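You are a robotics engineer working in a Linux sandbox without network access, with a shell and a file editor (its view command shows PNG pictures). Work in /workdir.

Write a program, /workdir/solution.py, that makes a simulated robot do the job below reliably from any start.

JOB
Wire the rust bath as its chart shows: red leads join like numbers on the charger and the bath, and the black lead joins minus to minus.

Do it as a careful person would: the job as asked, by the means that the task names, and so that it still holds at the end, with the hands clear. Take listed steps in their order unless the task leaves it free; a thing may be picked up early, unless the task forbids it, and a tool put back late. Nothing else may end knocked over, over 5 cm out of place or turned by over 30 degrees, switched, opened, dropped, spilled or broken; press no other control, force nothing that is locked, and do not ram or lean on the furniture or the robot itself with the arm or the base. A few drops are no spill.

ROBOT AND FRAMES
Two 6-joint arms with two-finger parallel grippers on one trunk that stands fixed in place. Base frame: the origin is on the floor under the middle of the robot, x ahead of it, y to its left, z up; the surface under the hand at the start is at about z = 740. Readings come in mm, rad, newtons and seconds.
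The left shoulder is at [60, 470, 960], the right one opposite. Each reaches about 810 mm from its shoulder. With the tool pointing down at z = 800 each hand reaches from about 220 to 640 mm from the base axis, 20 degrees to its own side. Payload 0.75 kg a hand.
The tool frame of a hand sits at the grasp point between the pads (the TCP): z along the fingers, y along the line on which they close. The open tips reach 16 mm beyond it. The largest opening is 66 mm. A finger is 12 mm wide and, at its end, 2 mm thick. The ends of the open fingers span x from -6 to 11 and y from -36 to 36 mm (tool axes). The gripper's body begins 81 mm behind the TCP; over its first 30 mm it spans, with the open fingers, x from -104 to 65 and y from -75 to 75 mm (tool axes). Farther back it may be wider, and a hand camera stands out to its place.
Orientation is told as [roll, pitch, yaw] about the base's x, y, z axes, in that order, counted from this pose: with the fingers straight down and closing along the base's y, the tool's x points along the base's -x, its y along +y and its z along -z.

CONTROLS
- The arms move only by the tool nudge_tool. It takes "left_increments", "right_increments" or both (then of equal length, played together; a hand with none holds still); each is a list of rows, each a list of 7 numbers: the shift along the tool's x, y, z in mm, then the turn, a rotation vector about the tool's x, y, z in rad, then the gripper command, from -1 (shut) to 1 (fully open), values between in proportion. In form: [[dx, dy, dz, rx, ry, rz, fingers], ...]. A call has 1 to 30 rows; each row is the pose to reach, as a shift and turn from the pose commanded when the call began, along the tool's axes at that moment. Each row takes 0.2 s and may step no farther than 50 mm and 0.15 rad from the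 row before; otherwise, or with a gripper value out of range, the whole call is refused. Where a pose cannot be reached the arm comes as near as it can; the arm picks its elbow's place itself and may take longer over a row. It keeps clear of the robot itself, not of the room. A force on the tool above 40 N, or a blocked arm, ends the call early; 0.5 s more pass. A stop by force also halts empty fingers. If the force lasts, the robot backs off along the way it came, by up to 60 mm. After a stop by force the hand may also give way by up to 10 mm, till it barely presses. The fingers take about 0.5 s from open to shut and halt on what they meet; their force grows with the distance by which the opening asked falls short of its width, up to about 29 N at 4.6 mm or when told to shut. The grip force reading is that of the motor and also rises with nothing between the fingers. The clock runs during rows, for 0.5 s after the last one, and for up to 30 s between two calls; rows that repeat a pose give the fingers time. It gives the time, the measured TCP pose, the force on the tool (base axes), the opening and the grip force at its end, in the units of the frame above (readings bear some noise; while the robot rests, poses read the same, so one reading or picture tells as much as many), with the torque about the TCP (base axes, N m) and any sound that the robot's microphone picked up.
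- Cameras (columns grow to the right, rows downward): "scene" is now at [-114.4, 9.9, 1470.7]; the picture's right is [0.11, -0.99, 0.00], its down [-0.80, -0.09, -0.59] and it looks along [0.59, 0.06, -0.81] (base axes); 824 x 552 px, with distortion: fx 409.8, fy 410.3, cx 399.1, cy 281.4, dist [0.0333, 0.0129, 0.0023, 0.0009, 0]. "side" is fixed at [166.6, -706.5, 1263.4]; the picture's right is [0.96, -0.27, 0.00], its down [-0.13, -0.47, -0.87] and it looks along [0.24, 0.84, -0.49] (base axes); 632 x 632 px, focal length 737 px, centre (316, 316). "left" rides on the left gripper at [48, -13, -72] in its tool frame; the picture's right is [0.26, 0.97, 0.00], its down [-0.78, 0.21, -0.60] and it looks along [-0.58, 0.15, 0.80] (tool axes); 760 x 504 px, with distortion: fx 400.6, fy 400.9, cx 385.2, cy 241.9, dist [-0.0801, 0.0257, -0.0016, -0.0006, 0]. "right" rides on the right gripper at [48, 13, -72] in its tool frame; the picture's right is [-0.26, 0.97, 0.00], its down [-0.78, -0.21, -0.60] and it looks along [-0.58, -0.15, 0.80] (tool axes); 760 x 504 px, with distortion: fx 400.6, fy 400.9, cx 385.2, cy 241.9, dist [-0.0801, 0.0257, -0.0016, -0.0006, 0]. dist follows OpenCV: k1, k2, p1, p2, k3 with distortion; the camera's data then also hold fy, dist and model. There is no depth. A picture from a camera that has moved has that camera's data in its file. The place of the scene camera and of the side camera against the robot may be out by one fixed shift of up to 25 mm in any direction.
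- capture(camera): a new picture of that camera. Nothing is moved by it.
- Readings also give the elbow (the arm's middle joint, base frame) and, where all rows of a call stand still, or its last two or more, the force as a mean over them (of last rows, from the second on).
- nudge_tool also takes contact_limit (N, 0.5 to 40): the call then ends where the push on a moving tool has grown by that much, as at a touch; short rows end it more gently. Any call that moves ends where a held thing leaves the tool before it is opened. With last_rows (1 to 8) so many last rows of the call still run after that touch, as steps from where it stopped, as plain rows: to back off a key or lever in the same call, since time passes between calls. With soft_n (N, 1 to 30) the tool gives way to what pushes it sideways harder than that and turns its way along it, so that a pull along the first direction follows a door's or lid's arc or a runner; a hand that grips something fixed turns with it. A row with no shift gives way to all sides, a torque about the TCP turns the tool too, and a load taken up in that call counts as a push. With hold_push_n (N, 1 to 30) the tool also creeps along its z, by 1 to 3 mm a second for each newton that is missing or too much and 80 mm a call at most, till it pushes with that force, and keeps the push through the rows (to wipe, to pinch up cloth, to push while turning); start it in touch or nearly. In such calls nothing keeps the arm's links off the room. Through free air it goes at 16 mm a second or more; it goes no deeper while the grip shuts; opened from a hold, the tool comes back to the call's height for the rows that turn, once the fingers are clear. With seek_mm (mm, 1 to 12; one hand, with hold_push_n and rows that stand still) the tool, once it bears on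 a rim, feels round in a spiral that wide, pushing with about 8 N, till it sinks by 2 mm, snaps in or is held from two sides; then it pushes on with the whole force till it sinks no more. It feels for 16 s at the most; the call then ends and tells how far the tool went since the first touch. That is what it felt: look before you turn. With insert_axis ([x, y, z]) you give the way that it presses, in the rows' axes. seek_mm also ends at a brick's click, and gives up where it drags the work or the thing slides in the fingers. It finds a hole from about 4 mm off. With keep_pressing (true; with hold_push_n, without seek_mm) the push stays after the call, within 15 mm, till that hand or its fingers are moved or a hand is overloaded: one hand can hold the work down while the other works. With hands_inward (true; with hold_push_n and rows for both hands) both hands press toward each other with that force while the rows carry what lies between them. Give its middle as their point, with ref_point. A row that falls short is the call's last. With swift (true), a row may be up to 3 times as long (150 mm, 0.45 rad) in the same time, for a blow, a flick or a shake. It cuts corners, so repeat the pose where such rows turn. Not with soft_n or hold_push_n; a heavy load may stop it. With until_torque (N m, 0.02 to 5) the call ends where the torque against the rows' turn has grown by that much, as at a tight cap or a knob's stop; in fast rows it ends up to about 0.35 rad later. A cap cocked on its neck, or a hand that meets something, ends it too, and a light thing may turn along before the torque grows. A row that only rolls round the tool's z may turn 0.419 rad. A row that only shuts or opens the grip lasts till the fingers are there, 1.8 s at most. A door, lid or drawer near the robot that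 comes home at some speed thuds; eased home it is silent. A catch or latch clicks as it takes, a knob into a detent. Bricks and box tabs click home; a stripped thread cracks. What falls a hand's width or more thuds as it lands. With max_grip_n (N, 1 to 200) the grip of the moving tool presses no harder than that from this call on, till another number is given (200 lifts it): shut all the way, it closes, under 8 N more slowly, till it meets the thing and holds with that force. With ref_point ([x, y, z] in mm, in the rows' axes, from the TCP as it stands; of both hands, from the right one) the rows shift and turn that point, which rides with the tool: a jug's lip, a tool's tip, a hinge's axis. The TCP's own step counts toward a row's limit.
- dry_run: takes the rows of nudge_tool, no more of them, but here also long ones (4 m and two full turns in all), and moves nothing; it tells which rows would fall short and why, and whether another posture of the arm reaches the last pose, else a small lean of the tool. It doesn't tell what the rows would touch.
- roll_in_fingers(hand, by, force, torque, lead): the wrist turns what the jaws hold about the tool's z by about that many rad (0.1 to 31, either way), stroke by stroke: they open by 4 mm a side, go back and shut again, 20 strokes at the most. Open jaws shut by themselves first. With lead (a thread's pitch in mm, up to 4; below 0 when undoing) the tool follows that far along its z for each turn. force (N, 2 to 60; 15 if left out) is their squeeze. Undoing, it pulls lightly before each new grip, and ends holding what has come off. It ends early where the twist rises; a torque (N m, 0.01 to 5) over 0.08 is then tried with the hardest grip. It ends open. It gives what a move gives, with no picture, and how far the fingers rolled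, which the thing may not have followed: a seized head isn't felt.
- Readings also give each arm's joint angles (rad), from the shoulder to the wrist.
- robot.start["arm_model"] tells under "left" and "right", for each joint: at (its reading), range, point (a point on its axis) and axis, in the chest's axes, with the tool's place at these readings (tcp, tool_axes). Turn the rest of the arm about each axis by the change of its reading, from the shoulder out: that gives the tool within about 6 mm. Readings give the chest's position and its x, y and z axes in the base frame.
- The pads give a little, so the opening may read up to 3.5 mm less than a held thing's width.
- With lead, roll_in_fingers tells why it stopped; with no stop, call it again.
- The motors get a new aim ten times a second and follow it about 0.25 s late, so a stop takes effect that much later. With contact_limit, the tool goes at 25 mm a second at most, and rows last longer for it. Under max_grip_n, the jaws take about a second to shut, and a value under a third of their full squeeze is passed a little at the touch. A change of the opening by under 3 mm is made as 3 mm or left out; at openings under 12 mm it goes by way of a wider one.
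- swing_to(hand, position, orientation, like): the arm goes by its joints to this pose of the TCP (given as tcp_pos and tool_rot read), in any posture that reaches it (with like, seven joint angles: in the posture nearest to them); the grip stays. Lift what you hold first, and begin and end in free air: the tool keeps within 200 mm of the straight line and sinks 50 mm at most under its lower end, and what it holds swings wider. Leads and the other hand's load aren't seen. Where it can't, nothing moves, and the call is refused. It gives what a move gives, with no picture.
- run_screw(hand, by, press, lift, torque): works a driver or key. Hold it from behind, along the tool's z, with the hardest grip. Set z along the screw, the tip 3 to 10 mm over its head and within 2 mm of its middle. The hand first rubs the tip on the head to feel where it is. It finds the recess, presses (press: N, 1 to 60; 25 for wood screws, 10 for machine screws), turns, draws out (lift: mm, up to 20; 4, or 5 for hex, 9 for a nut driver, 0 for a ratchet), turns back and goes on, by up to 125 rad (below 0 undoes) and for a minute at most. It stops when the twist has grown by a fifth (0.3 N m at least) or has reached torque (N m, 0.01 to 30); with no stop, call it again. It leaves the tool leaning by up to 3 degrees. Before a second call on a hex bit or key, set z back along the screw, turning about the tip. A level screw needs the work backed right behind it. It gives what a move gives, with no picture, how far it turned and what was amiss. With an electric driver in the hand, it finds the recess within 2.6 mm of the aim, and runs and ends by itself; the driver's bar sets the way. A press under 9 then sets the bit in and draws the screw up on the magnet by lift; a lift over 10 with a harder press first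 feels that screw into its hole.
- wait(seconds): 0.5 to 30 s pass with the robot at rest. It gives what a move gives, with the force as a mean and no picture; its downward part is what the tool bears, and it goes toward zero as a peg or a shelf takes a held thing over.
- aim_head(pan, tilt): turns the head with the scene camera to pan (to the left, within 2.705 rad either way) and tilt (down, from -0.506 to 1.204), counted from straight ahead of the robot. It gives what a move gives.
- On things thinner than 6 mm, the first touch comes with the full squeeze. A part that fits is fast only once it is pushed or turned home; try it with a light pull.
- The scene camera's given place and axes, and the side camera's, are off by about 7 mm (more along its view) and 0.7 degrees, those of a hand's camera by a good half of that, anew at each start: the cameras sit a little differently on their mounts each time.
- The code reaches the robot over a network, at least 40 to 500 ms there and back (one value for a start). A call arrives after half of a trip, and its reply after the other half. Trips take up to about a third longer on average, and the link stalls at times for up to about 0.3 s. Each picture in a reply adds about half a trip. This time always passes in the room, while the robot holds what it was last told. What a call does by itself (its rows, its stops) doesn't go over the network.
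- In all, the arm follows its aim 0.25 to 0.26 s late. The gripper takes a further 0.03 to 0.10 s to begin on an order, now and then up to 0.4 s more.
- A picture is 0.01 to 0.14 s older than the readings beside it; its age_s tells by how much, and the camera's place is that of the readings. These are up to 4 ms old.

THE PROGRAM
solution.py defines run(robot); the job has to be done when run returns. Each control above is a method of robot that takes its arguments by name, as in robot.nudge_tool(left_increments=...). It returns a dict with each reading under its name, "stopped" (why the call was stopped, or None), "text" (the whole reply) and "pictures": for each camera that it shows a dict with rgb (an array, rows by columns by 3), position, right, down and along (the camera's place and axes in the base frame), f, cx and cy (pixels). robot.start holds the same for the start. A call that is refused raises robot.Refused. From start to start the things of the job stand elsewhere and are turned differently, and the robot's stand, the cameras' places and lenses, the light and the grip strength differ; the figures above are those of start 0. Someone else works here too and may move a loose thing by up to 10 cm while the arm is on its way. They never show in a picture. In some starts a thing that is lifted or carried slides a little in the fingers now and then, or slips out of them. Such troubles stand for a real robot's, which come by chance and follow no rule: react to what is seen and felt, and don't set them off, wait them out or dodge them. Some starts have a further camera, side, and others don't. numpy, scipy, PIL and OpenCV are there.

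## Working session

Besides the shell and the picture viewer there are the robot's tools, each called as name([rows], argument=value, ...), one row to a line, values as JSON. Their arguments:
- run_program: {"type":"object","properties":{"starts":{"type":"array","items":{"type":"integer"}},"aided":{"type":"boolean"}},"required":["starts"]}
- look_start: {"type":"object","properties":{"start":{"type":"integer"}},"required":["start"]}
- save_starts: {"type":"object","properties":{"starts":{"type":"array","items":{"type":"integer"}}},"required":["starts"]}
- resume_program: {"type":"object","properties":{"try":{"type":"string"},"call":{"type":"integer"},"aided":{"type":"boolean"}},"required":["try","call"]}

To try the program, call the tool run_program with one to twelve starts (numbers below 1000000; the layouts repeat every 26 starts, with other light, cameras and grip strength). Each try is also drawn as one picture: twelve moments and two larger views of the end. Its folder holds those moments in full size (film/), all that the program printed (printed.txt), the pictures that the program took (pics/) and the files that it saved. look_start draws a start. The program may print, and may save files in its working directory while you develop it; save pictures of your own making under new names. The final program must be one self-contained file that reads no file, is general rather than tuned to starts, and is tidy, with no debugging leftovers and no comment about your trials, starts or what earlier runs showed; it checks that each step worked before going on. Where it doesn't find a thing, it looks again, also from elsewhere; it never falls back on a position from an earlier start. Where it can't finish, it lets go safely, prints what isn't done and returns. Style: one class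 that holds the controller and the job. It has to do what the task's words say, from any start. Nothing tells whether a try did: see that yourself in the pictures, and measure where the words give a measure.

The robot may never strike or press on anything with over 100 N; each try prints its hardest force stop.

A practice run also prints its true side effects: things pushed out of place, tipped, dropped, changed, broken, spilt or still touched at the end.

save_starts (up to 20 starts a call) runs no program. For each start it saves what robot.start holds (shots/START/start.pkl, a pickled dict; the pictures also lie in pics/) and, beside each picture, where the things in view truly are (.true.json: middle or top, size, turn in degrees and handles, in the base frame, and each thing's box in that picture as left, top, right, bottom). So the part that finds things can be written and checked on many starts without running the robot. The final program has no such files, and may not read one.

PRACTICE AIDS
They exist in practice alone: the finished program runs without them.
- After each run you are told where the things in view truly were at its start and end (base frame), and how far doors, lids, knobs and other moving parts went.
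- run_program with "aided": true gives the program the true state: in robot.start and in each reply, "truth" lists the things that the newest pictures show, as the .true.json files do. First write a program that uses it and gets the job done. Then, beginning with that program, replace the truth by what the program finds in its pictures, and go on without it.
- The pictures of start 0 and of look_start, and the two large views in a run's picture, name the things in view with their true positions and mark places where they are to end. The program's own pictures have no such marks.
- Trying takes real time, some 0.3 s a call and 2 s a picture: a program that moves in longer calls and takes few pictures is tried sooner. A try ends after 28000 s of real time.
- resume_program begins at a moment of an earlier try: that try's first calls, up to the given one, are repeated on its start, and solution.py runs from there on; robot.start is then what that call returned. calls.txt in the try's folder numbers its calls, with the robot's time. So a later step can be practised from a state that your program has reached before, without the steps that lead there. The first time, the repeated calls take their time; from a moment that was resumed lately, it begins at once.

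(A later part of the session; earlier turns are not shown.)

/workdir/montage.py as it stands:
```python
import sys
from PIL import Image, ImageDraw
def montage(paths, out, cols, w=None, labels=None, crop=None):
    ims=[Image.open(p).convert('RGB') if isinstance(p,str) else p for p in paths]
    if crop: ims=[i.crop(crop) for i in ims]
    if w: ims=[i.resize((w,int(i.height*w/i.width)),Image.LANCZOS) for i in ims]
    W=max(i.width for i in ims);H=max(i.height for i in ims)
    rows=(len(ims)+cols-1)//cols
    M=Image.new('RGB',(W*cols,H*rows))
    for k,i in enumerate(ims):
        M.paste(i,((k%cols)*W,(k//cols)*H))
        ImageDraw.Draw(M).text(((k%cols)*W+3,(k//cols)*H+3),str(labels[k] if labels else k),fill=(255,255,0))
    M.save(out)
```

run_program(starts=[0,6,20,3,1,12], aided=true)

```text
start 0: the program ran to its end; ended at 621 s after 473 calls; force stops 0; side effects: none; picture: runs/029_start0/film.png
truly, at the start (base frame, mm): red lead middle [229.0, 30.0, 743.0]; red banana plug middle [233.0, 299.0, 747.0], turned 178.0 degrees; red banana plug middle [225.0, -239.0, 747.0], turned 177.0 degrees; red lead middle [272.0, 58.0, 743.0]; red banana plug middle [269.0, 327.0, 747.0], turned 179.0 degrees; red banana plug middle [276.0, -211.0, 747.0], turned 179.0 degrees; red lead middle [352.0, 27.0, 743.0]; red banana plug middle [352.0, 296.0, 747.0], turned -180.0 degrees; red banana plug middle [352.0, -242.0, 747.0], turned 180.0 degrees; red lead middle [417.0, 65.0, 743.0]; red banana plug middle [427.0, 333.0, 747.0], turned 176.0 degrees; red banana plug middle [406.0, -204.0, 747.0], turned 176.0 degrees; black lead middle [319.0, 6.0, 743.0]; black banana plug middle [316.0, 275.0, 747.0], turned 179.0 degrees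; black banana plug middle [322.0, -263.0, 747.0], turned 179.0 degrees; grey rust bath middle [516.0, -92.0, 793.0], turned -90.0 degrees
truly, at the end (base frame, mm): red lead middle [228.0, 30.0, 743.0]; red banana plug middle [233.0, 299.0, 747.0], turned 179.0 degrees; red banana plug middle [225.0, -239.0, 747.0], turned 179.0 degrees; red lead middle [277.0, 11.0, 743.0]; red banana plug middle [307.0, 279.0, 751.0], turned 73.0 degrees; red banana plug middle [279.0, -258.0, 748.0], turned 16.0 degrees; red lead middle [435.0, 5.0, 806.0]; red banana plug middle [504.0, 167.0, 831.0], turned 4.0 degrees; red banana plug middle [353.0, -216.0, 748.0], turned 169.0 degrees; red lead middle [460.0, 43.0, 793.0]; red banana plug middle [507.0, 129.0, 831.0], turned -62.0 degrees; red banana plug middle [431.0, -193.0, 747.0], turned -177.0 degrees; black lead middle [397.0, -36.0, 790.0]; black banana plug middle [510.0, 91.0, 831.0], turned 1.0 degrees; black banana plug middle [319.0, -257.0, 748.0], turned 172.0 degrees; blue charger middle [521.0, 168.0, 780.0], turned -85.0 degrees
gave up

start 6: the program ran to its end; ended at 361 s after 295 calls; force stops 0; side effects: rb lead4 a is still touched; picture: runs/029_start6/film.png
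truly, at the start (base frame, mm): red lead middle [238.0, -7.0, 743.0]; red banana plug middle [240.0, 262.0, 747.0], turned 178.0 degrees; red banana plug middle [236.0, -276.0, 747.0], turned 178.0 degrees; red lead middle [280.0, -34.0, 743.0]; red banana plug middle [274.0, 235.0, 747.0], turned 180.0 degrees; red banana plug middle [286.0, -303.0, 747.0], turned 179.0 degrees; red lead middle [352.0, -23.0, 743.0]; red banana plug middle [352.0, 246.0, 747.0], turned -180.0 degrees; red banana plug middle [352.0, -292.0, 747.0], turned 180.0 degrees; red lead middle [422.0, -28.0, 743.0]; red banana plug middle [431.0, 241.0, 747.0], turned 177.0 degrees; red banana plug middle [413.0, -297.0, 747.0], turned 176.0 degrees; black lead middle [319.0, -20.0, 743.0]; black banana plug middle [319.0, 249.0, 747.0], turned -180.0 degrees; black banana plug middle [319.0, -289.0, 747.0], turned 180.0 degrees; blue charger middle [533.0, 120.0, 780.0], turned -90.0 degrees
truly, at the end (base frame, mm): red lead middle [238.0, -7.0, 743.0]; red banana plug middle [240.0, 262.0, 747.0], turned 178.0 degrees; red banana plug middle [236.0, -276.0, 747.0], turned 178.0 degrees; red lead middle [279.0, -33.0, 743.0]; red banana plug middle [270.0, 236.0, 748.0], turned -178.0 degrees; red banana plug middle [286.0, -303.0, 747.0], turned -179.0 degrees; red lead middle [358.0, -23.0, 743.0]; red banana plug middle [352.0, 246.0, 748.0], turned -174.0 degrees; red banana plug middle [352.0, -292.0, 748.0], turned 179.0 degrees; red lead middle [422.0, -28.0, 743.0]; red banana plug middle [431.0, 241.0, 747.0], turned 178.0 degrees; red banana plug middle [413.0, -297.0, 747.0], turned 178.0 degrees; black lead middle [319.0, -188.0, 749.0]; black banana plug middle [408.0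, 34.0, 749.0], turned 113.0 degrees; black banana plug middle [309.0, -450.0, 748.0], turned -4.0 degrees; blue charger middle [533.0, 120.0, 780.0], turned -90.0 degrees
gave up

start 20: the program ran to its end; ended at 352 s after 234 calls; force stops 0; side effects: none; picture: runs/029_start20/film.png
truly, at the start (base frame, mm): red lead middle [275.0, 155.0, 743.0]; red banana plug middle [269.0, 424.0, 747.0], turned 180.0 degrees; red banana plug middle [281.0, -114.0, 747.0], turned 179.0 degrees; red lead middle [326.0, 141.0, 743.0]; red banana plug middle [323.0, 410.0, 747.0], turned 179.0 degrees; red banana plug middle [329.0, -128.0, 747.0], turned 179.0 degrees; red lead middle [462.0, 123.0, 743.0]; red banana plug middle [472.0, 397.0, 747.0], turned 167.0 degrees; red banana plug middle [494.0, -141.0, 747.0], turned 180.0 degrees; red lead middle [420.0, 124.0, 743.0]; red banana plug middle [416.0, 393.0, 747.0], turned -180.0 degrees; red banana plug middle [425.0, -145.0, 747.0], turned 179.0 degrees; black lead middle [363.0, 105.0, 743.0]; black banana plug middle [365.0, 374.0, 747.0], turned 178.0 degrees; black banana plug middle [362.0, -164.0, 747.0], turned 178.0 degrees; grey rust bath middle [551.0, 28.0, 793.0], turned -93.0 degrees
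truly, at the end (base frame, mm): red lead middle [278.0, 156.0, 743.0]; red banana plug middle [269.0, 424.0, 748.0], turned 1.0 degrees; red banana plug middle [281.0, -114.0, 747.0], turned -179.0 degrees; red lead middle [328.0, 142.0, 743.0]; red banana plug middle [324.0, 412.0, 748.0], turned -174.0 degrees; red banana plug middle [329.0, -128.0, 747.0], turned -179.0 degrees; red lead middle [437.0, 28.0, 747.0]; red banana plug middle [273.0, 183.0, 748.0], turned -124.0 degrees; red banana plug middle [519.0, -206.0, 748.0], turned 15.0 degrees; red lead middle [420.0, 124.0, 743.0]; red banana plug middle [416.0, 393.0, 747.0], turned -179.0 degrees; red banana plug middle [425.0, -145.0, 747.0], turned -179.0 degrees; black lead middle [468.0, 84.0, 806.0]; black banana plug middle [553.0, 198.0, 831.0], turned -3.0 degrees; black banana plug middle [381.0, -128.0, 748.0], turned -13.0 degrees; grey rust bath middle [551.0, 28.0, 793.0], turned -93.0 degrees
gave up

start 3: the program ran to its end; ended at 530 s after 325 calls; force stops 0; side effects: rb lead3 a is still touched; rb lead3 is still touched; picture: runs/029_start3/film.png
truly, at the start (base frame, mm): red lead middle [286.0, 76.0, 743.0]; red banana plug middle [300.0, 344.0, 747.0], turned 176.0 degrees; red banana plug middle [272.0, -193.0, 747.0], turned 175.0 degrees; red lead middle [336.0, 75.0, 743.0]; red banana plug middle [336.0, 344.0, 747.0], turned -180.0 degrees; red banana plug middle [336.0, -194.0, 747.0], turned 180.0 degrees; red lead middle [402.0, 77.0, 743.0]; red banana plug middle [402.0, 346.0, 747.0], turned -180.0 degrees; red banana plug middle [402.0, -192.0, 747.0], turned 180.0 degrees; red lead middle [435.0, 85.0, 743.0]; red banana plug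 middle [435.0, 354.0, 747.0], turned -180.0 degrees; red banana plug middle [435.0, -184.0, 747.0], turned 180.0 degrees; black lead middle [369.0, 80.0, 743.0]; black banana plug middle [369.0, 349.0, 747.0], turned -180.0 degrees; black banana plug middle [369.0, -189.0, 747.0], turned 180.0 degrees; grey rust bath middle [545.0, -32.0, 793.0], turned -90.0 degrees
truly, at the end (base frame, mm): red lead middle [286.0, 76.0, 743.0]; red banana plug middle [300.0, 344.0, 747.0], turned 177.0 degrees; red banana plug middle [272.0, -193.0, 747.0], turned 177.0 degrees; red lead middle [334.0, 76.0, 743.0]; red banana plug middle [326.0, 345.0, 748.0], turned -178.0 degrees; red banana plug middle [336.0, -194.0, 747.0], turned 180.0 degrees; red lead middle [403.0, 77.0, 743.0]; red banana plug middle [402.0, 346.0, 747.0], turned -180.0 degrees; red banana plug middle [402.0, -192.0, 748.0], turned 179.0 degrees; red lead middle [425.0, 45.0, 744.0]; red banana plug middle [327.0, 265.0, 751.0], turned 163.0 degrees; red banana plug middle [432.0, -204.0, 748.0], turned -8.0 degrees; black lead middle [473.0, -5.0, 820.0]; black banana plug middle [511.0, 142.0, 831.0], turned -23.0 degrees; black banana plug middle [370.0, -210.0, 748.0], turned -18.0 degrees; blue charger middle [527.0, 218.0, 780.0], turned -90.0 degrees
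gave up

start 1: the program ran to its end; ended at 381 s after 287 calls; force stops 0; side effects: none; picture: runs/029_start1/film.png
truly, at the start (base frame, mm): red lead middle [280.0, 95.0, 743.0]; red banana plug middle [287.0, 364.0, 747.0], turned 177.0 degrees; red banana plug middle [273.0, -174.0, 747.0], turned 177.0 degrees; red lead middle [335.0, 100.0, 743.0]; red banana plug middle [333.0, 369.0, 747.0], turned 179.0 degrees; red banana plug middle [337.0, -169.0, 747.0], turned 179.0 degrees; red lead middle [402.0, 127.0, 743.0]; red banana plug middle [402.0, 396.0, 747.0], turned -180.0 degrees; red banana plug middle [402.0, -142.0, 747.0], turned 180.0 degrees; red lead middle [442.0, 127.0, 743.0]; red banana plug middle [444.0, 396.0, 747.0], turned 178.0 degrees; red banana plug middle [441.0, -142.0, 747.0], turned 178.0 degrees; black lead middle [369.0, 130.0, 743.0]; black banana plug middle [369.0, 399.0, 747.0], turned -180.0 degrees; black banana plug middle [369.0, -139.0, 747.0], turned 180.0 degrees; grey rust bath middle [556.0, 21.0, 793.0], turned -92.0 degrees
truly, at the end (base frame, mm): red lead middle [280.0, 96.0, 743.0]; red banana plug middle [283.0, 367.0, 748.0], turned 178.0 degrees; red banana plug middle [273.0, -174.0, 747.0], turned 178.0 degrees; red lead middle [337.0, 101.0, 743.0]; red banana plug middle [328.0, 372.0, 748.0], turned -173.0 degrees; red banana plug middle [337.0, -169.0, 747.0], turned -180.0 degrees; red lead middle [421.0, 113.0, 744.0]; red banana plug middle [378.0, 359.0, 752.0], turned 160.0 degrees; red banana plug middle [402.0, -145.0, 748.0], turned -2.0 degrees; red lead middle [470.0, 95.0, 802.0]; red banana plug middle [551.0, 236.0, 831.0], turned 8.0 degrees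; red banana plug middle [429.0, -120.0, 748.0], turned -170.0 degrees; black lead middle [473.0, 79.0, 806.0]; black banana plug middle [558.0, 198.0, 831.0], turned 9.0 degrees; black banana plug middle [384.0, -139.0, 748.0], turned -11.0 degrees; blue charger middle [560.0, 276.0, 780.0], turned -79.0 degrees
gave up

start 12: the program ran to its end; ended at 435 s after 269 calls; force stops 0; side effects: none; picture: runs/029_start12/film.png
truly, at the start (base frame, mm): red lead middle [238.0, -18.0, 743.0]; red banana plug middle [238.0, 251.0, 747.0], turned 179.0 degrees; red banana plug middle [239.0, -287.0, 747.0], turned 178.0 degrees; red lead middle [286.0, -25.0, 743.0]; red banana plug middle [286.0, 244.0, 747.0], turned -180.0 degrees; red banana plug middle [286.0, -294.0, 747.0], turned 180.0 degrees; red lead middle [352.0, -23.0, 743.0]; red banana plug middle [352.0, 246.0, 747.0], turned -180.0 degrees; red banana plug middle [352.0, -292.0, 747.0], turned 180.0 degrees; red lead middle [409.0, -22.0, 743.0]; red banana plug middle [388.0, 246.0, 747.0], turned -177.0 degrees; red banana plug middle [429.0, -290.0, 747.0], turned -178.0 degrees; black lead middle [319.0, -20.0, 743.0]; black banana plug middle [319.0, 249.0, 747.0], turned -180.0 degrees; black banana plug middle [319.0, -289.0, 747.0], turned 180.0 degrees; blue charger middle [506.0, 121.0, 780.0], turned -92.0 degrees
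truly, at the end (base frame, mm): red lead middle [241.0, -15.0, 743.0]; red banana plug middle [241.0, 258.0, 748.0], turned 3.0 degrees; red banana plug middle [239.0, -287.0, 747.0], turned 180.0 degrees; red lead middle [287.0, -26.0, 743.0]; red banana plug middle [286.0, 242.0, 748.0], turned -179.0 degrees; red banana plug middle [286.0, -294.0, 747.0], turned -180.0 degrees; red lead middle [352.0, -23.0, 743.0]; red banana plug middle [352.0, 246.0, 748.0], turned -180.0 degrees; red banana plug middle [352.0, -292.0, 747.0], turned 180.0 degrees; red lead middle [409.0, -41.0, 746.0]; red banana plug middle [300.0, 171.0, 753.0], turned 168.0 degrees; red banana plug middle [430.0, -294.0, 748.0], turned 0.0 degrees; black lead middle [423.0, -117.0, 809.0]; black banana plug middle [486.0, 45.0, 831.0], turned 1.0 degrees; black banana plug middle [312.0, -319.0, 748.0], turned 160.0 degrees; blue charger middle [506.0, 121.0, 780.0], turned -92.0 degrees
gave up
```

```bash
cd /workdir && python3 ev.py 029
```

```text
== runs/029_start0
#4 charger minus: TlK[304 262] trim Icminus#19 sweep p SNAP z831
#69 charger 4: TlR[415 321] trim !!#101 the plug slipped out of the fingers
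#105 charger 4: TlR[378 267] trim Ic4#153 sweep p SNAP z831
#201 charger 3: TlR[340 283] trim !!#234 the plug slipped out of the fingers
#238 charger 3: TlR[318 248] trim !!#275 the plug does not sit well in the fingers put_back lay !!#281 the plug slipped out of the fingers
#285 charger 3: TlR[302 255] trim Ic3#332 sweep p SNAP z831
#380 charger 2: TlR[257 314] trim !!#412 the plug slipped out of the fingers
#416 charger 2: TlR[289 274] trim Ic2#472 !!#473 the plug slipped out of the fingers
== runs/029_start1
#4 charger minus: TlK[398 398] trim !!#32 the plug slipped out of the fingers
#36 charger minus: TlK[336 339] trim Icminus#52 p SNAP z831
#89 charger 4: TlR[475 395] trim !!#121 the plug slipped out of the fingers
#125 charger 4: TlR[403 346] trim !!#156 the plug slipped out of the fingers
#160 charger 4: TlR[371 312] trim !!#192 the plug slipped out of the fingers
#196 charger 4: TlR[329 313] trim Ic4#217 p SNAP z831
#255 charger 3: TlR[432 394] trim !!#287 the plug slipped out of the fingers
== runs/029_start12
#4 charger minus: TlK[307 234] trim !!#35 the plug slipped out of the fingers
#39 charger minus: search TlK[243 188] !!#60 the plug does not sit well in the fingers put_back lay
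#82 charger minus: TlK[317 201] trim Icminus#120 p SNAP z831
#165 charger 4: TlR[377 232] trim !!#197 the plug slipped out of the fingers
#201 charger 4: TlR[308 199] trim !!#233 the plug slipped out of the fingers
#237 charger 4: TlR[249 178] trim !!#269 the plug slipped out of the fingers
== runs/029_start20
#4 charger minus: TlK[378 388] trim Icminus#20 p SNAP z831
#63 charger 4: TlR[489 414] trim !!#95 the plug slipped out of the fingers
#99 charger 4: TlR[461 377] trim !!#130 the plug slipped out of the fingers
#134 charger 4: TlR[390 338] trim !!#165 the plug slipped out of the fingers
#169 charger 4: TlR[332 318] trim !!#202 the plug slipped out of the fingers
#206 charger 4: TlR[313 246] trim !!#234 the plug slipped out of the fingers
== runs/029_start3
#4 charger minus: TlK[395 338] trim !!#36 the plug slipped out of the fingers
#40 charger minus: TlK[384 330] trim !!#73 the plug slipped out of the fingers
#77 charger minus: TlK[382 279] trim !!#113 the plug does not sit well in the fingers put_back lay
#139 charger minus: TlK[412 153] !!#150 the plug is no longer under the hand
#154 charger minus: TlK[412 153] trim Icminus#212 p SNAP z831
#254 charger 4: picklR[461 341] lay
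#289 charger 4: TlR[385 302] trim !!#325 the plug slipped out of the fingers
== runs/029_start6
#4 charger minus: TlK[350 240] trim !!#40 the plug slipped out of the fingers
#44 charger minus: TlK[322 203] trim !!#78 the plug does not sit well in the fingers put_back lay
#103 charger minus: TlK[402 165] trim !!#137 the plug slipped out of the fingers
#141 charger minus: TlK[325 121] trim !!#184 the plug does not sit well in the fingers put_back lay
#205 charger minus: TlK[412 129] trim !!#295 the plug does not sit well in the fingers
```

```bash
cd /workdir && cat lg.sh; ./lg.sh 029_start1 4 36 230
```

```text
#!/bin/bash
# lg.sh run from to [width]
awk -v a=$2 -v b=$3 '{ if (match($0,/^ *#[0-9]+/)) { s=substr($0,RSTART,RLENGTH); sub(/ *#/,"",s); n=s+0 } if (n>=a && n<=b) print }' /workdir/runs/$1*/log.txt | sed 's/^ *//; s/  */ /g; s/\[ /[/g; s/ \]/]/g' | cut -c1-${4:-170}
#4 pic scene 
dev charger [593.1 277.4 820.] [0.1 -0. 10.6] d [73.1 227.4 -0.] score 0.80 [26, 26, 24, 26, 24]
dev bath [593.9 18.1 846.1] [0.1 -0.1 -2.2] d [73.9 -31.9 0.1] score 0.65 [25, 26, 19, 26, 26]
plugs R[299 -176 747]92/98 R[365 -172 747]78/96 K[397 -141 747]76/97 R[471 -144 747]81/94 R[431 -144 748]77/95 R[315 363 747]71/89 R[475 395 747]59/85 R[362 368 747]57/81 K[398 398 747]53/82 R[432 395 747]57/75 K[595 -104 748]55/5
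plugs 
= stands loose ['plugR[299. -176.]', 'plugR[365. -172.]', 'plugK[397. -141.]', 'plugR[471. -144.]', 'plugR[431. -144.]', 'plugR[315. 363.]', 'plugR[475. 395.]', 'plugR[362. 368.]', 'plugK[398. 398.]', 'plugR[432. 395.]']
advance charger minus
choose_plug charger minus
= plugK[398. 398.]
take left plugK[398. 398.] True
#5 t13 l 14 m[368.9 402.7 905.] -> [370. 404.9 910.6] F [-0. 0. 2.] w 65.9 
#6 t14 l 3 m[398.2 396.3 845.] -> [395.6 395.6 845.3] F [-2. 2. 1.] w 65.9 
spot left plugK[398. 398.]
#7 pic left true [402.0, 396.0, 747.0] tilt 90 yaw -180.0
plugs R[403 391 745]100/99 R[446 390 744]100/99 R[287 362 747]41/91 K[370 394 742]43/86 R[333 365 747]26/84
= ([369.7 394.1 742.2],[0. 1. -0.])
#8 t17 l 6 c[369.6 392.1 789.7] -> [370.6 391.4 790.] F [1. -1. 2.] w 31.0 
#9 pic left true [369.0, 399.0, 747.0] tilt 90 yaw -180.0
plugs K[370 395 743]55/94
#10 t19 l 3 c[369.5 392.9 767.5] -> [369.2 394.6 768.3] F [1. -1. 2.] w 31.0 
#11 pic left true [369.0, 399.0, 747.0] tilt 90 yaw -180.0
plugs K[370 395 744]58/94
lower left [369.5 392.8 751.5] R[-92. 0. 0.] 6
#12 t20 l 2 c[369.5 392.7 761.5] -> [369.3 393.2 761.3] F [-3. 2. 2.] w 31.0 
#13 t21 l 2 c[369.5 392.7 759.] -> [370.8 392.5 757.9] F [-2. 2. 1.] w 31.0 
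#14 t22 l 2 c[369.5 392.7 756.5] -> [370.3 392.7 756.6] F [1. 1. 6.] w 31.0 
#15 t23 l 2 c[369.5 392.7 754.] -> [370.7 392.7 756.4] F [-2. 2. 15.] w 30.4 
= 4.95
#16 t24 l 2 c[370.7 392.7 756.4] -> [370.7 392.8 756.4] F [-2. -0. 14.] w 30.4 
#17 t26 l 3 -> [371.7 392.6 756.4] F [-0. 1. 8.] w 13.8 {'max_grip_n': 200.0} 
#18 t27 l 4 m[371.2 377.6 841.4] -> [361.8 380.9 828.4] F [0. 0. -4.] w 13.4 
#19 pic left true [362.0, 388.0, 820.0] tilt 91 yaw 160.0
held False 0.06 0.06 [2.1 -2.1 6.] slant 90.0
held True 0.75 0.76 [2.1 0.5 10.] slant 88.3
mount [(array([0.4, -2.2, 1.5]), np.float64(0.91)), (array([0., 0., 0.]), 0.0)] offset [array([-28.7, -3.5, -0.]), array([-28.7, -3.5, -0.])]
trim
#20 t30 l 6 m[314.5 274.1 822.7] -> [319.8 274.4 832.2] F [-2. 3. 1.] w 13.4 
#21 t31 l 6 c[312.4 294. 780.7] -> [313.5 293.7 780.4] F [0. 0. 1.] w 13.4 
#22 t32 l 2 c[313.5 293.7 780.4] F5 -> [312.7 295.1 777.] F [0. -1. 1.] w 14.1 {'max_grip_n': 5.0} 
#23 t34 l 2 c[313.5 293.7 777.] F5 -> [313.8 293.7 773.6] F [-2. 3. 2.] w 14.1 {'max_grip_n': 5.0} 
#24 t35 l 3 c[313.5 293.7 773.6] F5 -> [313. 293.8 770.1] F [1. 0. 2.] w 14.1 {'max_grip_n': 5.0} 
#25 t36 l 2 c[313.5 293.7 770.1] F5 -> [312.4 294.2 767.5] F [-2. 3. 3.] w 14.1 {'max_grip_n': 5.0} 
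#26 t37 l 2 c[313.5 293.7 767.5] F5 -> [312.4 294.1 765.5] F [-1. 4. 4.] w 14.1 {'max_grip_n': 5.0} 
#27 t38 l 2 c[313.5 293.7 765.5] F5 -> [312.5 293.9 764.1] F [-2. 3. 4.] w 14.1 {'max_grip_n': 5.0} 
#28 t39 l 2 c[312.5 293.9 764.1] -> [312.9 293.7 764.1] F [-2. 3. 3.] w 14.1 
#29 pic left true [314.0, 304.0, 763.0] tilt 128 yaw 97.0
held False 0.31 0.26 [2.2 0.4 10.1] slant 63.2
held True 0.61 0.46 [3.2 0. 3.6] slant 76.4
#30 t42 l 3 -> [312.9 293.9 764.5] F [-2. 1. 1.] w 20.2 {'max_grip_n': 200.0} 
#31 t43 l 2 c[313.6 287.4 769.5] -> [314.1 287.9 769.3] F [-1. 2. 2.] w 20.2 
#32 t45 l 3 -> [314.4 286.7 768.6] F [-0. 1. 1.] w 0.0 {'max_grip_n': 5.0} 
!! the plug slipped out of the fingers
!! the plug slipped out of the fingers
mishap: the plug slipped out of the fingers
recover
#33 t46 l 3 -> [314.4 286.6 768.5] F [-1. 1. 1.] w 30.1 {'max_grip_n': 200.0} 
survey
#34 t48 l 6 m[314.4 286.6 950.] -> [312.6 287.1 937.2] F [0. 0. -2.] w 30.1 
#35 t52 l 15 m[300. 430. 1030.] -> [301.1 429.1 1035.2] F [3. -1. 1.] w 65.9 
#36 pic scene 
dev charger [593. 277.3 820.] [0.1 -0. -0.] d [-0. -0.1 -0.] score 0.79 [26, 25, 24, 25, 24]
dev bath [593.5 18.2 846.3] [0.1 -0.1 0.3] d [-0.4 0.1 0.2] score 0.65 [26, 26, 17, 26, 26]
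plugs R[300 -176 747]90/99 R[365 -172 747]82/98 R[431 -144 747]76/95 R[471 -144 748]76/93 K[397 -156 747]64/93 K[336 339 748]63/93 R[475 395 747]70/88 R[314 364 747]63/88 R[362 367 747]61/87 R[432 395 747]60/78 K[595 -104 747]53/5
plugs 
= stands loose ['plugR[300. -176.]', 'plugR[365. -172.]', 'plugK[397. -156.]', 'plugR[471. -144.]', 'plugR[431. -144.]', 'plugR[314. 364.]', 'plugR[475. 395.]', 'plugR[362. 367.]', 'plugK[336. 339.]', 'plugR[432. 395.]']
advance charger minus
choose_plug charger minus
= plugK[336. 339.]
take left plugK[336. 339.] True
#4 pic scene 
dev charger [493.4 113.2 819.8] [-0. 0.1 -1.2] d [-26.6 63.2 -0.2] score 0.75 [25, 25, 24, 26, 18]
dev bath [523.6 -127.7 846.2] [-0.2 -0.1 1.8] d [3.6 -177.7 0.2] score 0.77 [24, 24, 24, 25, 24]
plugs R[281 -298 747]70/93 R[234 -291 747]65/86 R[347 -296 747]56/82 R[340 232 747]55/82 R[275 229 748]56/81 K[314 -293 747]52/83 K[307 234 747]48/78 R[377 232 747]49/77 R[227 236 747]49/74 R[424 -294 747]44/76
plugs 
= stands loose ['plugR[281. -298.]', 'plugR[234. -291.]', 'plugR[347. -296.]', 'plugR[340. 232.]', 'plugR[275. 229.]', 'plugK[314. -293.]', 'plugK[307. 234.]', 'plugR[377. 232.]', 'plugR[227. 236.]', 'plugR[424. -294.]']
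advance charger minus
choose_plug charger minus
= plugK[307. 234.]
take left plugK[307. 234.] True
#5 t14 l 14 m[285.4 252.9 905.] -> [283.4 256.7 909.8] F [-2. 2. 0.] w 65.9 
#6 t15 l 3 m[307. 232.1 845.] -> [305.2 231.2 846.3] F [-2. 3. 0.] w 65.9 
spot left plugK[307. 234.]
#7 pic left true [319.0, 249.0, 747.0] tilt 90 yaw -180.0
plugs R[389 248 744]94/95 R[351 247 745]73/93 R[284 244 747]33/76 K[318 249 742]29/75
= ([317.9 248.5 741.6],[-0. 1. -0.])
#8 t19 l 6 c[317.9 246.5 789.1] -> [319.2 243. 789.4] F [1. -1. 2.] w 31.0 
#9 t20 l 2 c[317.9 246.5 789.1] -> [317.5 246.7 787.2] F [2. -2. -2.] w 31.0 
#10 pic left true [319.0, 249.0, 747.0] tilt 90 yaw -180.0
plugs K[318 249 746]66/96
#11 t23 l 3 c[318.1 246.6 770.2] -> [318.1 247.7 771.3] F [-1. -1. 1.] w 31.0 
#12 pic left true [319.0, 249.0, 747.0] tilt 90 yaw -180.0
plugs K[318 249 747]61/94
lower left [318.1 246.6 754.1] R[-89. 0. 0.] 6
#13 t25 l 2 c[318.1 246.6 764.1] -> [317.5 246.3 764.4] F [-3. 3. 2.] w 31.0 
#14 t26 l 2 c[318.1 246.6 761.6] -> [318.6 245.4 762.5] F [-0. -1. 1.] w 31.0 
#15 t27 l 2 c[318.1 246.6 759.1] -> [318.3 247.7 758.4] F [-3. 2. 1.] w 31.0 
#16 t28 l 2 c[318.1 246.6 756.6] -> [318.6 248.1 757.3] F [-3. 5. 6.] w 31.2 
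#17 t30 l 2 c[318.1 246.6 754.1] -> [318.9 248.1 757.2] F [-1. 4. 23.] w 31.5 
= 3.06
#18 t31 l 2 c[318.9 248.1 757.2] -> [318.8 248.1 757.2] F [-1. 0. 14.] w 31.4 
#19 t33 l 3 -> [316.8 247.7 757.1] F [-2. 1. 10.] w 13.7 {'max_grip_n': 200.0} 
#20 t34 l 4 m[317. 232.7 842.1] -> [312.9 240.2 825.8] F [0. 0. -3.] w 13.7 
#21 pic left true [313.0, 242.0, 817.0] tilt 92 yaw 120.0
held False 0.14 0.06 [0.8 1.6 6.] slant 89.7
held True 0.81 0.76 [1.5 0.1 8.2] slant 90.6
mount [(array([-8.2, 3.8, 3.9]), np.float64(0.94)), (array([0., 0., 0.]), 0.0)] offset [array([11.1, 14.5, -0.]), array([11.1, 14.5, -0.])]
trim
#22 t37 l 6 m[264.2 157.1 822.7] -> [268.3 154.8 835.7] F [-2. 4. 1.] w 13.7 
#23 t40 l 6 c[262.1 177. 780.7] -> [263. 174.6 781.4] F [-1. -2. 2.] w 13.7 
#24 t41 l 2 c[263. 174.6 781.4] F5 -> [262.4 174.8 776.9] F [-1. 2. 2.] w 14.2 {'max_grip_n': 5.0} 
#25 t42 l 2 c[263. 174.6 776.9] F5 -> [262.3 174.9 773.7] F [-1. 2. 3.] w 14.2 {'max_grip_n': 5.0} 
#26 t43 l 2 c[263. 174.6 773.7] F5 -> [262.2 175.3 769.7] F [-2. 2. 2.] w 14.2 {'max_grip_n': 5.0} 
#27 t45 l 2 c[263. 174.6 769.7] F5 -> [262. 175.7 766.1] F [-1. 4. 4.] w 14.2 {'max_grip_n': 5.0} 
#28 t46 l 2 c[263. 174.6 766.1] F5 -> [262.1 175.7 763.1] F [-1. 4. 3.] w 14.2 {'max_grip_n': 5.0} 
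#29 t47 l 2 c[263. 174.6 763.1] F5 -> [262. 175.7 759.6] F [-2. 5. 4.] w 14.4 {'max_grip_n': 5.0} 
#30 t49 l 2 c[262. 175.7 759.6] -> [262. 175.6 759.3] F [-1. 3. 2.] w 14.2 
#31 pic left true [259.0, 181.0, 754.0] tilt 114 yaw 95.0
held False 0.27 0.19 [1.4 0.2 8.1] slant 64.0
held True 0.77 0.56 [1.9 0.2 8.] slant 76.9
#32 t51 l 3 -> [262. 175.6 759.2] F [0. -0. 0.] w 20.3 {'max_grip_n': 200.0} 
#33 t53 l 2 c[262.7 168.8 764.2] -> [262.2 170.4 762.8] F [-2. 4. 1.] w 20.3 
#34 t54 l 2 c[262.7 168.8 764.2] -> [262.7 168.7 764.8] F [-2. 4. 1.] w 20.3 
#35 t56 l 3 -> [262.2 167.9 764.9] F [-2. 4. 2.] w 0.0 {'max_grip_n': 5.0} 
!! the plug slipped out of the fingers
!! the plug slipped out of the fingers
mishap: the plug slipped out of the fingers
recover
#36 t58 l 3 -> [262.3 167.8 764.8] F [0. -0. 0.] w 30.0 {'max_grip_n': 200.0} 
survey
```

```bash
cd /workdir && ls -la --time-style=full-iso runs/029_start0/ | head -20 | cut -c30-; ls -la --time-style=full-iso solution.py; ./lg.sh 029_start0 105 153 200 | grep -v "^plugs" | sed -n 22,75p
```

```text
4096 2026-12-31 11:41:03.208763028 +0000 .
4096 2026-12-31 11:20:35.196718145 +0000 ..
0474 1970-01-01 00:00:00.000000000 +0000 calls.txt
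4096 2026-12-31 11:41:02.936763018 +0000 film
4126 1970-01-01 00:00:00.000000000 +0000 film.png
2336 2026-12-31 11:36:34.224753197 +0000 fits.pkl
7393 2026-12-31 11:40:47.560762456 +0000 log.txt
0505 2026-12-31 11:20:23.349624667 +0000 o000.jpg
9842 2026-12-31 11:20:36.281745796 +0000 o004.jpg
3815 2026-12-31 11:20:40.200718328 +0000 o007.jpg
0364 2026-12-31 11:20:43.221312833 +0000 o009.jpg
0301 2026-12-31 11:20:54.580818556 +0000 o011.jpg
1834 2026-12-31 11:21:16.662311960 +0000 o019.jpg
7345 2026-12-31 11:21:26.000720002 +0000 o022.jpg
6464 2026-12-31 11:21:37.221582344 +0000 o025.jpg
7051 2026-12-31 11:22:37.416722612 +0000 o028.jpg
6222 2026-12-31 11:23:42.484862398 +0000 o047.jpg
9870 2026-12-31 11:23:51.618143133 +0000 o064.jpg
9250 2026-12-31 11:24:00.338456574 +0000 o069.jpg
-rw-r--r-- 1 agent agent 84328 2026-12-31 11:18:57.608965778 +0000 solution.py
#116 t163 l 2 c[387.8 269.4 765.9] -> [388.8 268.5 766.1] F [-0. -1. 2.] w 31.1 
#117 t164 l 2 c[387.8 269.4 763.4] -> [387.6 269.7 764.1] F [1. -1. 1.] w 31.1 
#118 t165 l 2 c[387.8 269.4 760.9] -> [387.4 269.6 759.7] F [-3. 2. 2.] w 31.1 
#119 t166 l 2 c[387.8 269.4 758.4] -> [387.1 268.7 757.7] F [1. -1. 1.] w 31.1 
#120 t167 l 2 c[387.8 269.4 755.9] -> [387.2 268.6 756.9] F [-1. -0. 7.] w 30.8 
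#121 t168 l 2 c[387.8 269.4 753.4] -> [387.4 268.3 756.8] F [-4. 2. 12.] w 30.4 
= 0.91
#122 t169 l 2 c[387.4 268.3 756.8] -> [387.4 268.4 756.8] F [-2. 1. 12.] w 30.4 
#123 t171 l 3 -> [387.4 267.8 756.8] F [-0. 2. 6.] w 13.6 {'max_grip_n': 200.0} 
#124 t172 l 4 m[374.9 259.6 841.8] -> [370.4 266.8 824.9] F [-1. 2. -3.] w 13.6 
#125 pic left true [375.0, 273.0, 818.0] tilt 95 yaw 119.0
held False 0.23 0.40 [1.3 -1.2 6.7] slant 71.7
held True 0.91 0.88 [-0.1 0.4 9.9] slant 77.6
mount [(array([3.2, 0.7, -0.7]), np.float64(0.97)), (array([0., 0., 0.]), 0.0)] offset [array([11.2, 3.5, 0.]), array([14.1, 7.9, -0.])]
trim
#126 t174 l 4 m[383.8 231.3 822.7] -> [389.6 226.6 839.4] F [0. -1. 2.] w 13.6 
#127 t176 l 6 c[402.1 239.4 780.7] -> [401.1 238.2 782.] F [-2. 2. 2.] w 13.6 
#128 t177 l 3 c[401.1 238.2 782.] F5 -> [399. 239.8 776.3] F [-3. 3. 1.] w 14.3 {'max_grip_n': 5.0} 
#129 t178 l 3 c[401.1 238.2 776.3] F5 -> [398.6 239.5 769.8] F [-2. 3. 3.] w 14.3 {'max_grip_n': 5.0} 
#130 t180 l 3 c[401.1 238.2 769.8] F5 -> [399.3 239.4 764.6] F [-2. 1. 2.] w 14.3 {'max_grip_n': 5.0} 
#131 t181 l 3 c[401.1 238.2 764.6] F5 -> [398.8 240.6 760.6] F [-1. 2. 2.] w 14.3 {'max_grip_n': 5.0} 
#132 t182 l 3 c[401.1 238.2 760.6] F5 -> [399.2 240.5 756.5] F [-2. 4. 5.] w 14.3 {'max_grip_n': 5.0} 
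#133 t184 l 3 c[401.1 238.2 756.5] F5 -> [400. 240. 755.2] F [-5. 5. 12.] w 14.0 {'max_grip_n': 5.0} 
#134 t185 l 2 c[400. 240. 755.2] -> [400.8 239.6 755.2] F [-6. 4. 8.] w 14.0 
#135 pic left true [410.0, 248.0, 751.0] tilt 102 yaw 107.0
held False 0.74 0.42 [0. 0.5 9.9] slant 59.8
held True 0.84 0.85 [1.1 0.2 8.1] slant 63.5
#136 t187 l 3 -> [400.9 239.5 755.3] F [0. -0. -0.] w 20.3 {'max_grip_n': 200.0} 
#137 t188 l 2 c[395.5 237.1 760.1] -> [396.9 236.8 758.4] F [2. -2. -3.] w 19.9 
#138 t190 l 2 c[395.5 237.1 760.1] -> [395.6 236.6 759.5] F [2. -2. -3.] w 19.9 
#139 t191 l 3 -> [393.7 237.9 759.4] F [0. -2. 0.] w 14.7 {'max_grip_n': 5.0} 
#140 t193 l 5 c[393.7 237.9 759.4] F5 -> [394.1 238.5 757.8] F [0. 0. 5.] w 14.7 {'max_grip_n': 5.0} 
#141 t194 l 2 c[393.7 237.9 757.8] F5 -> [393.7 239. 757.1] F [0. 1. 6.] w 14.3 {'max_grip_n': 5.0} 
#142 t195 l 2 c[393.7 239. 757.1] -> [393.6 239.1 756.9] F [-1. 2. 5.] w 14.3 
#143 pic left true [411.0, 251.0, 747.0] tilt 90 yaw 113.0
held False 0.30 0.06 [6.5 0.1 10.8] slant 53.6
held True 0.95 1.00 [5. 0.4 18.] slant 49.6
#144 t196 l 3 -> [393.9 238.9 756.8] F [1. 1. 2.] w 20.3 {'max_grip_n': 200.0} 
#145 t198 l 3 c[398.5 240.9 758.7] -> [398.3 240.8 758.3] F [-2. 0. -1.] w 20.3 
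#146 t199 l 3 -> [399.9 239.8 759.3] F [0. -1. 1.] w 14.7 {'max_grip_n': 5.0} 
#147 t201 l 5 c[399.9 239.8 759.3] F5 -> [399.3 240.9 758.2] F [-2. 2. 4.] w 14.3 {'max_grip_n': 5.0} 
#148 t202 l 2 c[399.9 239.8 758.2] F5 -> [399.4 240.7 758.] F [-2. 3. 8.] w 14.3 {'max_grip_n': 5.0} 
#149 t203 l 2 c[399.4 240.7 758.] -> [399.2 240.6 758.1] F [-0. 3. 4.] w 14.3 
#150 pic left true [413.0, 251.0, 747.0] tilt 90 yaw 113.0
held False 0.75 0.32 [1.6 0.3 15.2] slant 51.5
held True 0.91 0.76 [1.9 0.4 15.8] slant 53.6
#151 t205 l 3 -> [399.7 240.1 758.3] F [-1. 0. 1.] w 13.6 {'max_grip_n': 200.0} 
#152 t206 l 3 m[399.7 240.1 828.3] -> [397.7 241. 816.1] F [1. -1. -2.] w 13.6 
#153 pic left true [410.0, 251.0, 805.0] tilt 90 yaw 113.0
held False 0.89 0.80 [1.8 0.4 15.8] slant 53.6
held True 0.92 0.80 [1.6 0.5 16.5] slant 54.4
insert charger 4
approach charger 4 0.08
```

```bash
cd /workdir && ./lg.sh 029_start3 139 153 220; ./lg.sh 029_start12 39 60 200 | grep -v "^#.* c\["
```

```text
#139 pic scene 
dev charger [550.8 209.1 819.3] [-0.1 -0. 0.] d [0.2 0.1 -0.2] score 0.78 [24, 25, 26, 24, 18]
dev bath [568.4 -39.3 846.5] [-0.1 -0.2 -0.] d [-0.1 -0. 0.1] score 0.81 [25, 26, 26, 28, 26]
plugs K[384 -221 747]77/95 R[291 -191 747]78/94 R[420 -192 747]66/92 R[355 -193 747]67/84 R[428 334 747]57/82 R[454 -185 747]53/81 R[461 341 747]46/80 R[353 335 747]36/83 K[412 153 747]36/73 R[326 333 747]29/76 K[572 -54
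plugs 
= stands loose ['plugR[291. -191.]', 'plugR[420. -192.]', 'plugK[384. -221.]', 'plugR[355. -193.]', 'plugR[454. -185.]', 'plugR[353. 335.]', 'plugR[428. 334.]', 'plugR[326. 333.]', 'plugK[412. 153.]', 'plugR[461. 341.]']
advance charger minus
choose_plug charger minus
= plugK[412. 153.]
take left plugK[412. 153.] True
#140 t234 l 20 m[370.3 180.5 902.6] -> [353.7 254.8 945.9] F [0. -0. 1.] w 66.1 
#141 t237 l 9 m[370.3 180.5 902.6] -> [368. 179.3 903.3] F [1. -1. 2.] w 66.1 
#142 t239 l 6 c[392.3 160. 842.6] -> [392.2 161.9 841.4] F [-3. 2. 1.] w 66.1 
spot left plugK[412. 153.]
#143 pic left true [390.0, 159.0, 750.0] tilt 99 yaw 1.0
plugs K[404 162 748]61/90 K[563 1 747]33/42
= ([404. 161.5 747.6],[1. -0.1 0.])
#144 t242 l 5 c[394.1 162.3 792.8] -> [394.4 158.8 793.7] F [-0. -0. 1.] w 31.1 
#145 t243 l 2 c[394.1 162.3 792.8] -> [393.4 164.5 789.6] F [2. -2. -2.] w 31.1 
#146 t244 l 2 c[394.1 162.3 792.8] -> [393.7 162.7 792.1] F [0. 1. -3.] w 31.1 
#147 pic left true [390.0, 159.0, 750.0] tilt 99 yaw 1.0
plugs K[401 155 749]55/89
#148 t246 l 3 c[390.7 155.7 771.7] -> [391.5 155.1 774.9] F [-2. 1. 2.] w 31.1 
#149 t248 l 2 c[390.7 155.7 771.7] -> [391.1 155. 772.] F [-2. 3. 1.] w 31.1 
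#150 pic left true [390.0, 159.0, 750.0] tilt 99 yaw 1.0
plugs 
!! the plug is no longer under the hand
!! the plug is no longer under the hand
mishap: the plug is no longer under the hand
recover
survey
#151 t251 l 6 m[369.4 175.7 950.] -> [370.4 174.9 932.] F [-0. -0. -2.] w 31.1 
#152 t256 l 20 m[300. 430. 1030.] -> [322.6 349.9 1004.8] F [3. -2. 2.] w 66.1 
#153 t258 l 9 m[300. 430. 1030.] -> [299.2 432. 1031.7] F [4. -0. 2.] w 66.1 
#39 pic scene 
dev charger [493.6 113.2 819.6] [-0. 0.1 -0.] d [0.2 -0. -0.2] score 0.75 [25, 25, 25, 26, 19]
dev bath [523.6 -127.7 846.5] [-0.2 -0.1 -0.1] d [-0. -0. 0.2] score 0.77 [24, 24, 24, 25, 24]
plugs R[281 -298 747]74/93 R[234 -290 747]66/86 R[347 -296 747]57/82 K[313 -309 747]52/83 R[275 229 747]54/79 R[340 232 747]51/81 R[227 236 747]53/74 R[424 -294 747]45/77 R[377 232 747]45/72 K[269 76 
plugs 
= stands loose ['plugR[281. -298.]', 'plugR[234. -290.]', 'plugR[347. -296.]', 'plugR[340. 232.]', 'plugR[275. 229.]', 'plugK[313. -309.]', 'plugK[262. 168.]?', 'plugR[377. 232.]', 'plugR[227. 236.]',
advance charger minus
choose_plug charger minus
= plugK[262. 168.]
search [262.2 167.9 747.5] <function Wiring.advance.<locals>.<lambda> at 0x7f59f8b77ec0>
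#40 t70 l 10 m[283.2 167.6 980.] -> [286. 171.7 982.] F [-3. 4. -1.] w 65.9 
#42 pic left true [255.0, 201.0, 751.0] tilt 104 yaw 147.0
plugs R[285 247 745]100/100 R[352 251 743]100/100 R[236 254 745]87/96 K[254 203 746]23/86
plugs 
#43 t75 l 10 m[300. 430. 1030.] -> [300.1 426.7 1023.] F [2. -1. 2.] w 65.9 
take left plugK[243. 188.] True
#44 t79 l 13 m[237.9 225. 906.6] -> [239.6 231.3 909.2] F [-2. 3. -1.] w 65.9 
#45 t81 l 3 m[255.5 200.7 846.6] -> [255.3 199.8 847.5] F [-2. 2. 1.] w 65.9 
spot left plugK[243. 188.]
#46 pic left true [255.0, 201.0, 751.0] tilt 104 yaw 147.0
plugs K[254 201 745]48/95 R[351 249 747]41/84 R[247 -268 748]29/65
= ([254.1 201.4 744.6],[-0.1 1. 0.])
#48 pic left true [255.0, 201.0, 751.0] tilt 104 yaw 147.0
plugs K[255 201 747]64/89
#50 pic left true [255.0, 201.0, 751.0] tilt 104 yaw 147.0
plugs K[255 201 749]58/79
lower left [256.2 198.9 758.3] R[-86. -7. 0.] 6
= 0.79
#58 t98 l 3 -> [255.4 198.2 759.4] F [-5. 6. 12.] w 13.7 {'max_grip_n': 200.0} 
#59 t99 l 4 m[256.4 183.2 844.4] -> [255. 189.3 829.] F [1. 1. -3.] w 13.9 
#60 pic left true [252.0, 191.0, 821.0] tilt 140 yaw 99.0
held False 0.07 0.12 [2.7 0.4 6.] slant 90.1
held True 0.15 0.12 [-3.2 -0. -0.9] slant 115.0
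!! the plug does not sit well in the fingers
!! the plug does not sit well in the fingers
mishap: the plug does not sit well in the fingers
recover
put_back
```

```bash
cd /workdir && cat ov.py | head -30; python3 ov.py 029_start12 48,50,60,82 && cp v/a.png v/b.png; python3 ov.py 029_start3 139,143,147,150
```

```text
import sys,glob
from montage import *
d=glob.glob('runs/'+sys.argv[1]+'*')[0]; n=[int(a) for a in sys.argv[2].split(',')]
box=eval(sys.argv[3]) if len(sys.argv)>3 else (130,0,630,330); cols=int(sys.argv[4]) if len(sys.argv)>4 else min(len(n),3)
montage([d+'/o%03d.jpg'%k for k in n],'v/a.png',cols,crop=box,labels=n,w=int(sys.argv[5]) if len(sys.argv)>5 else None)
```

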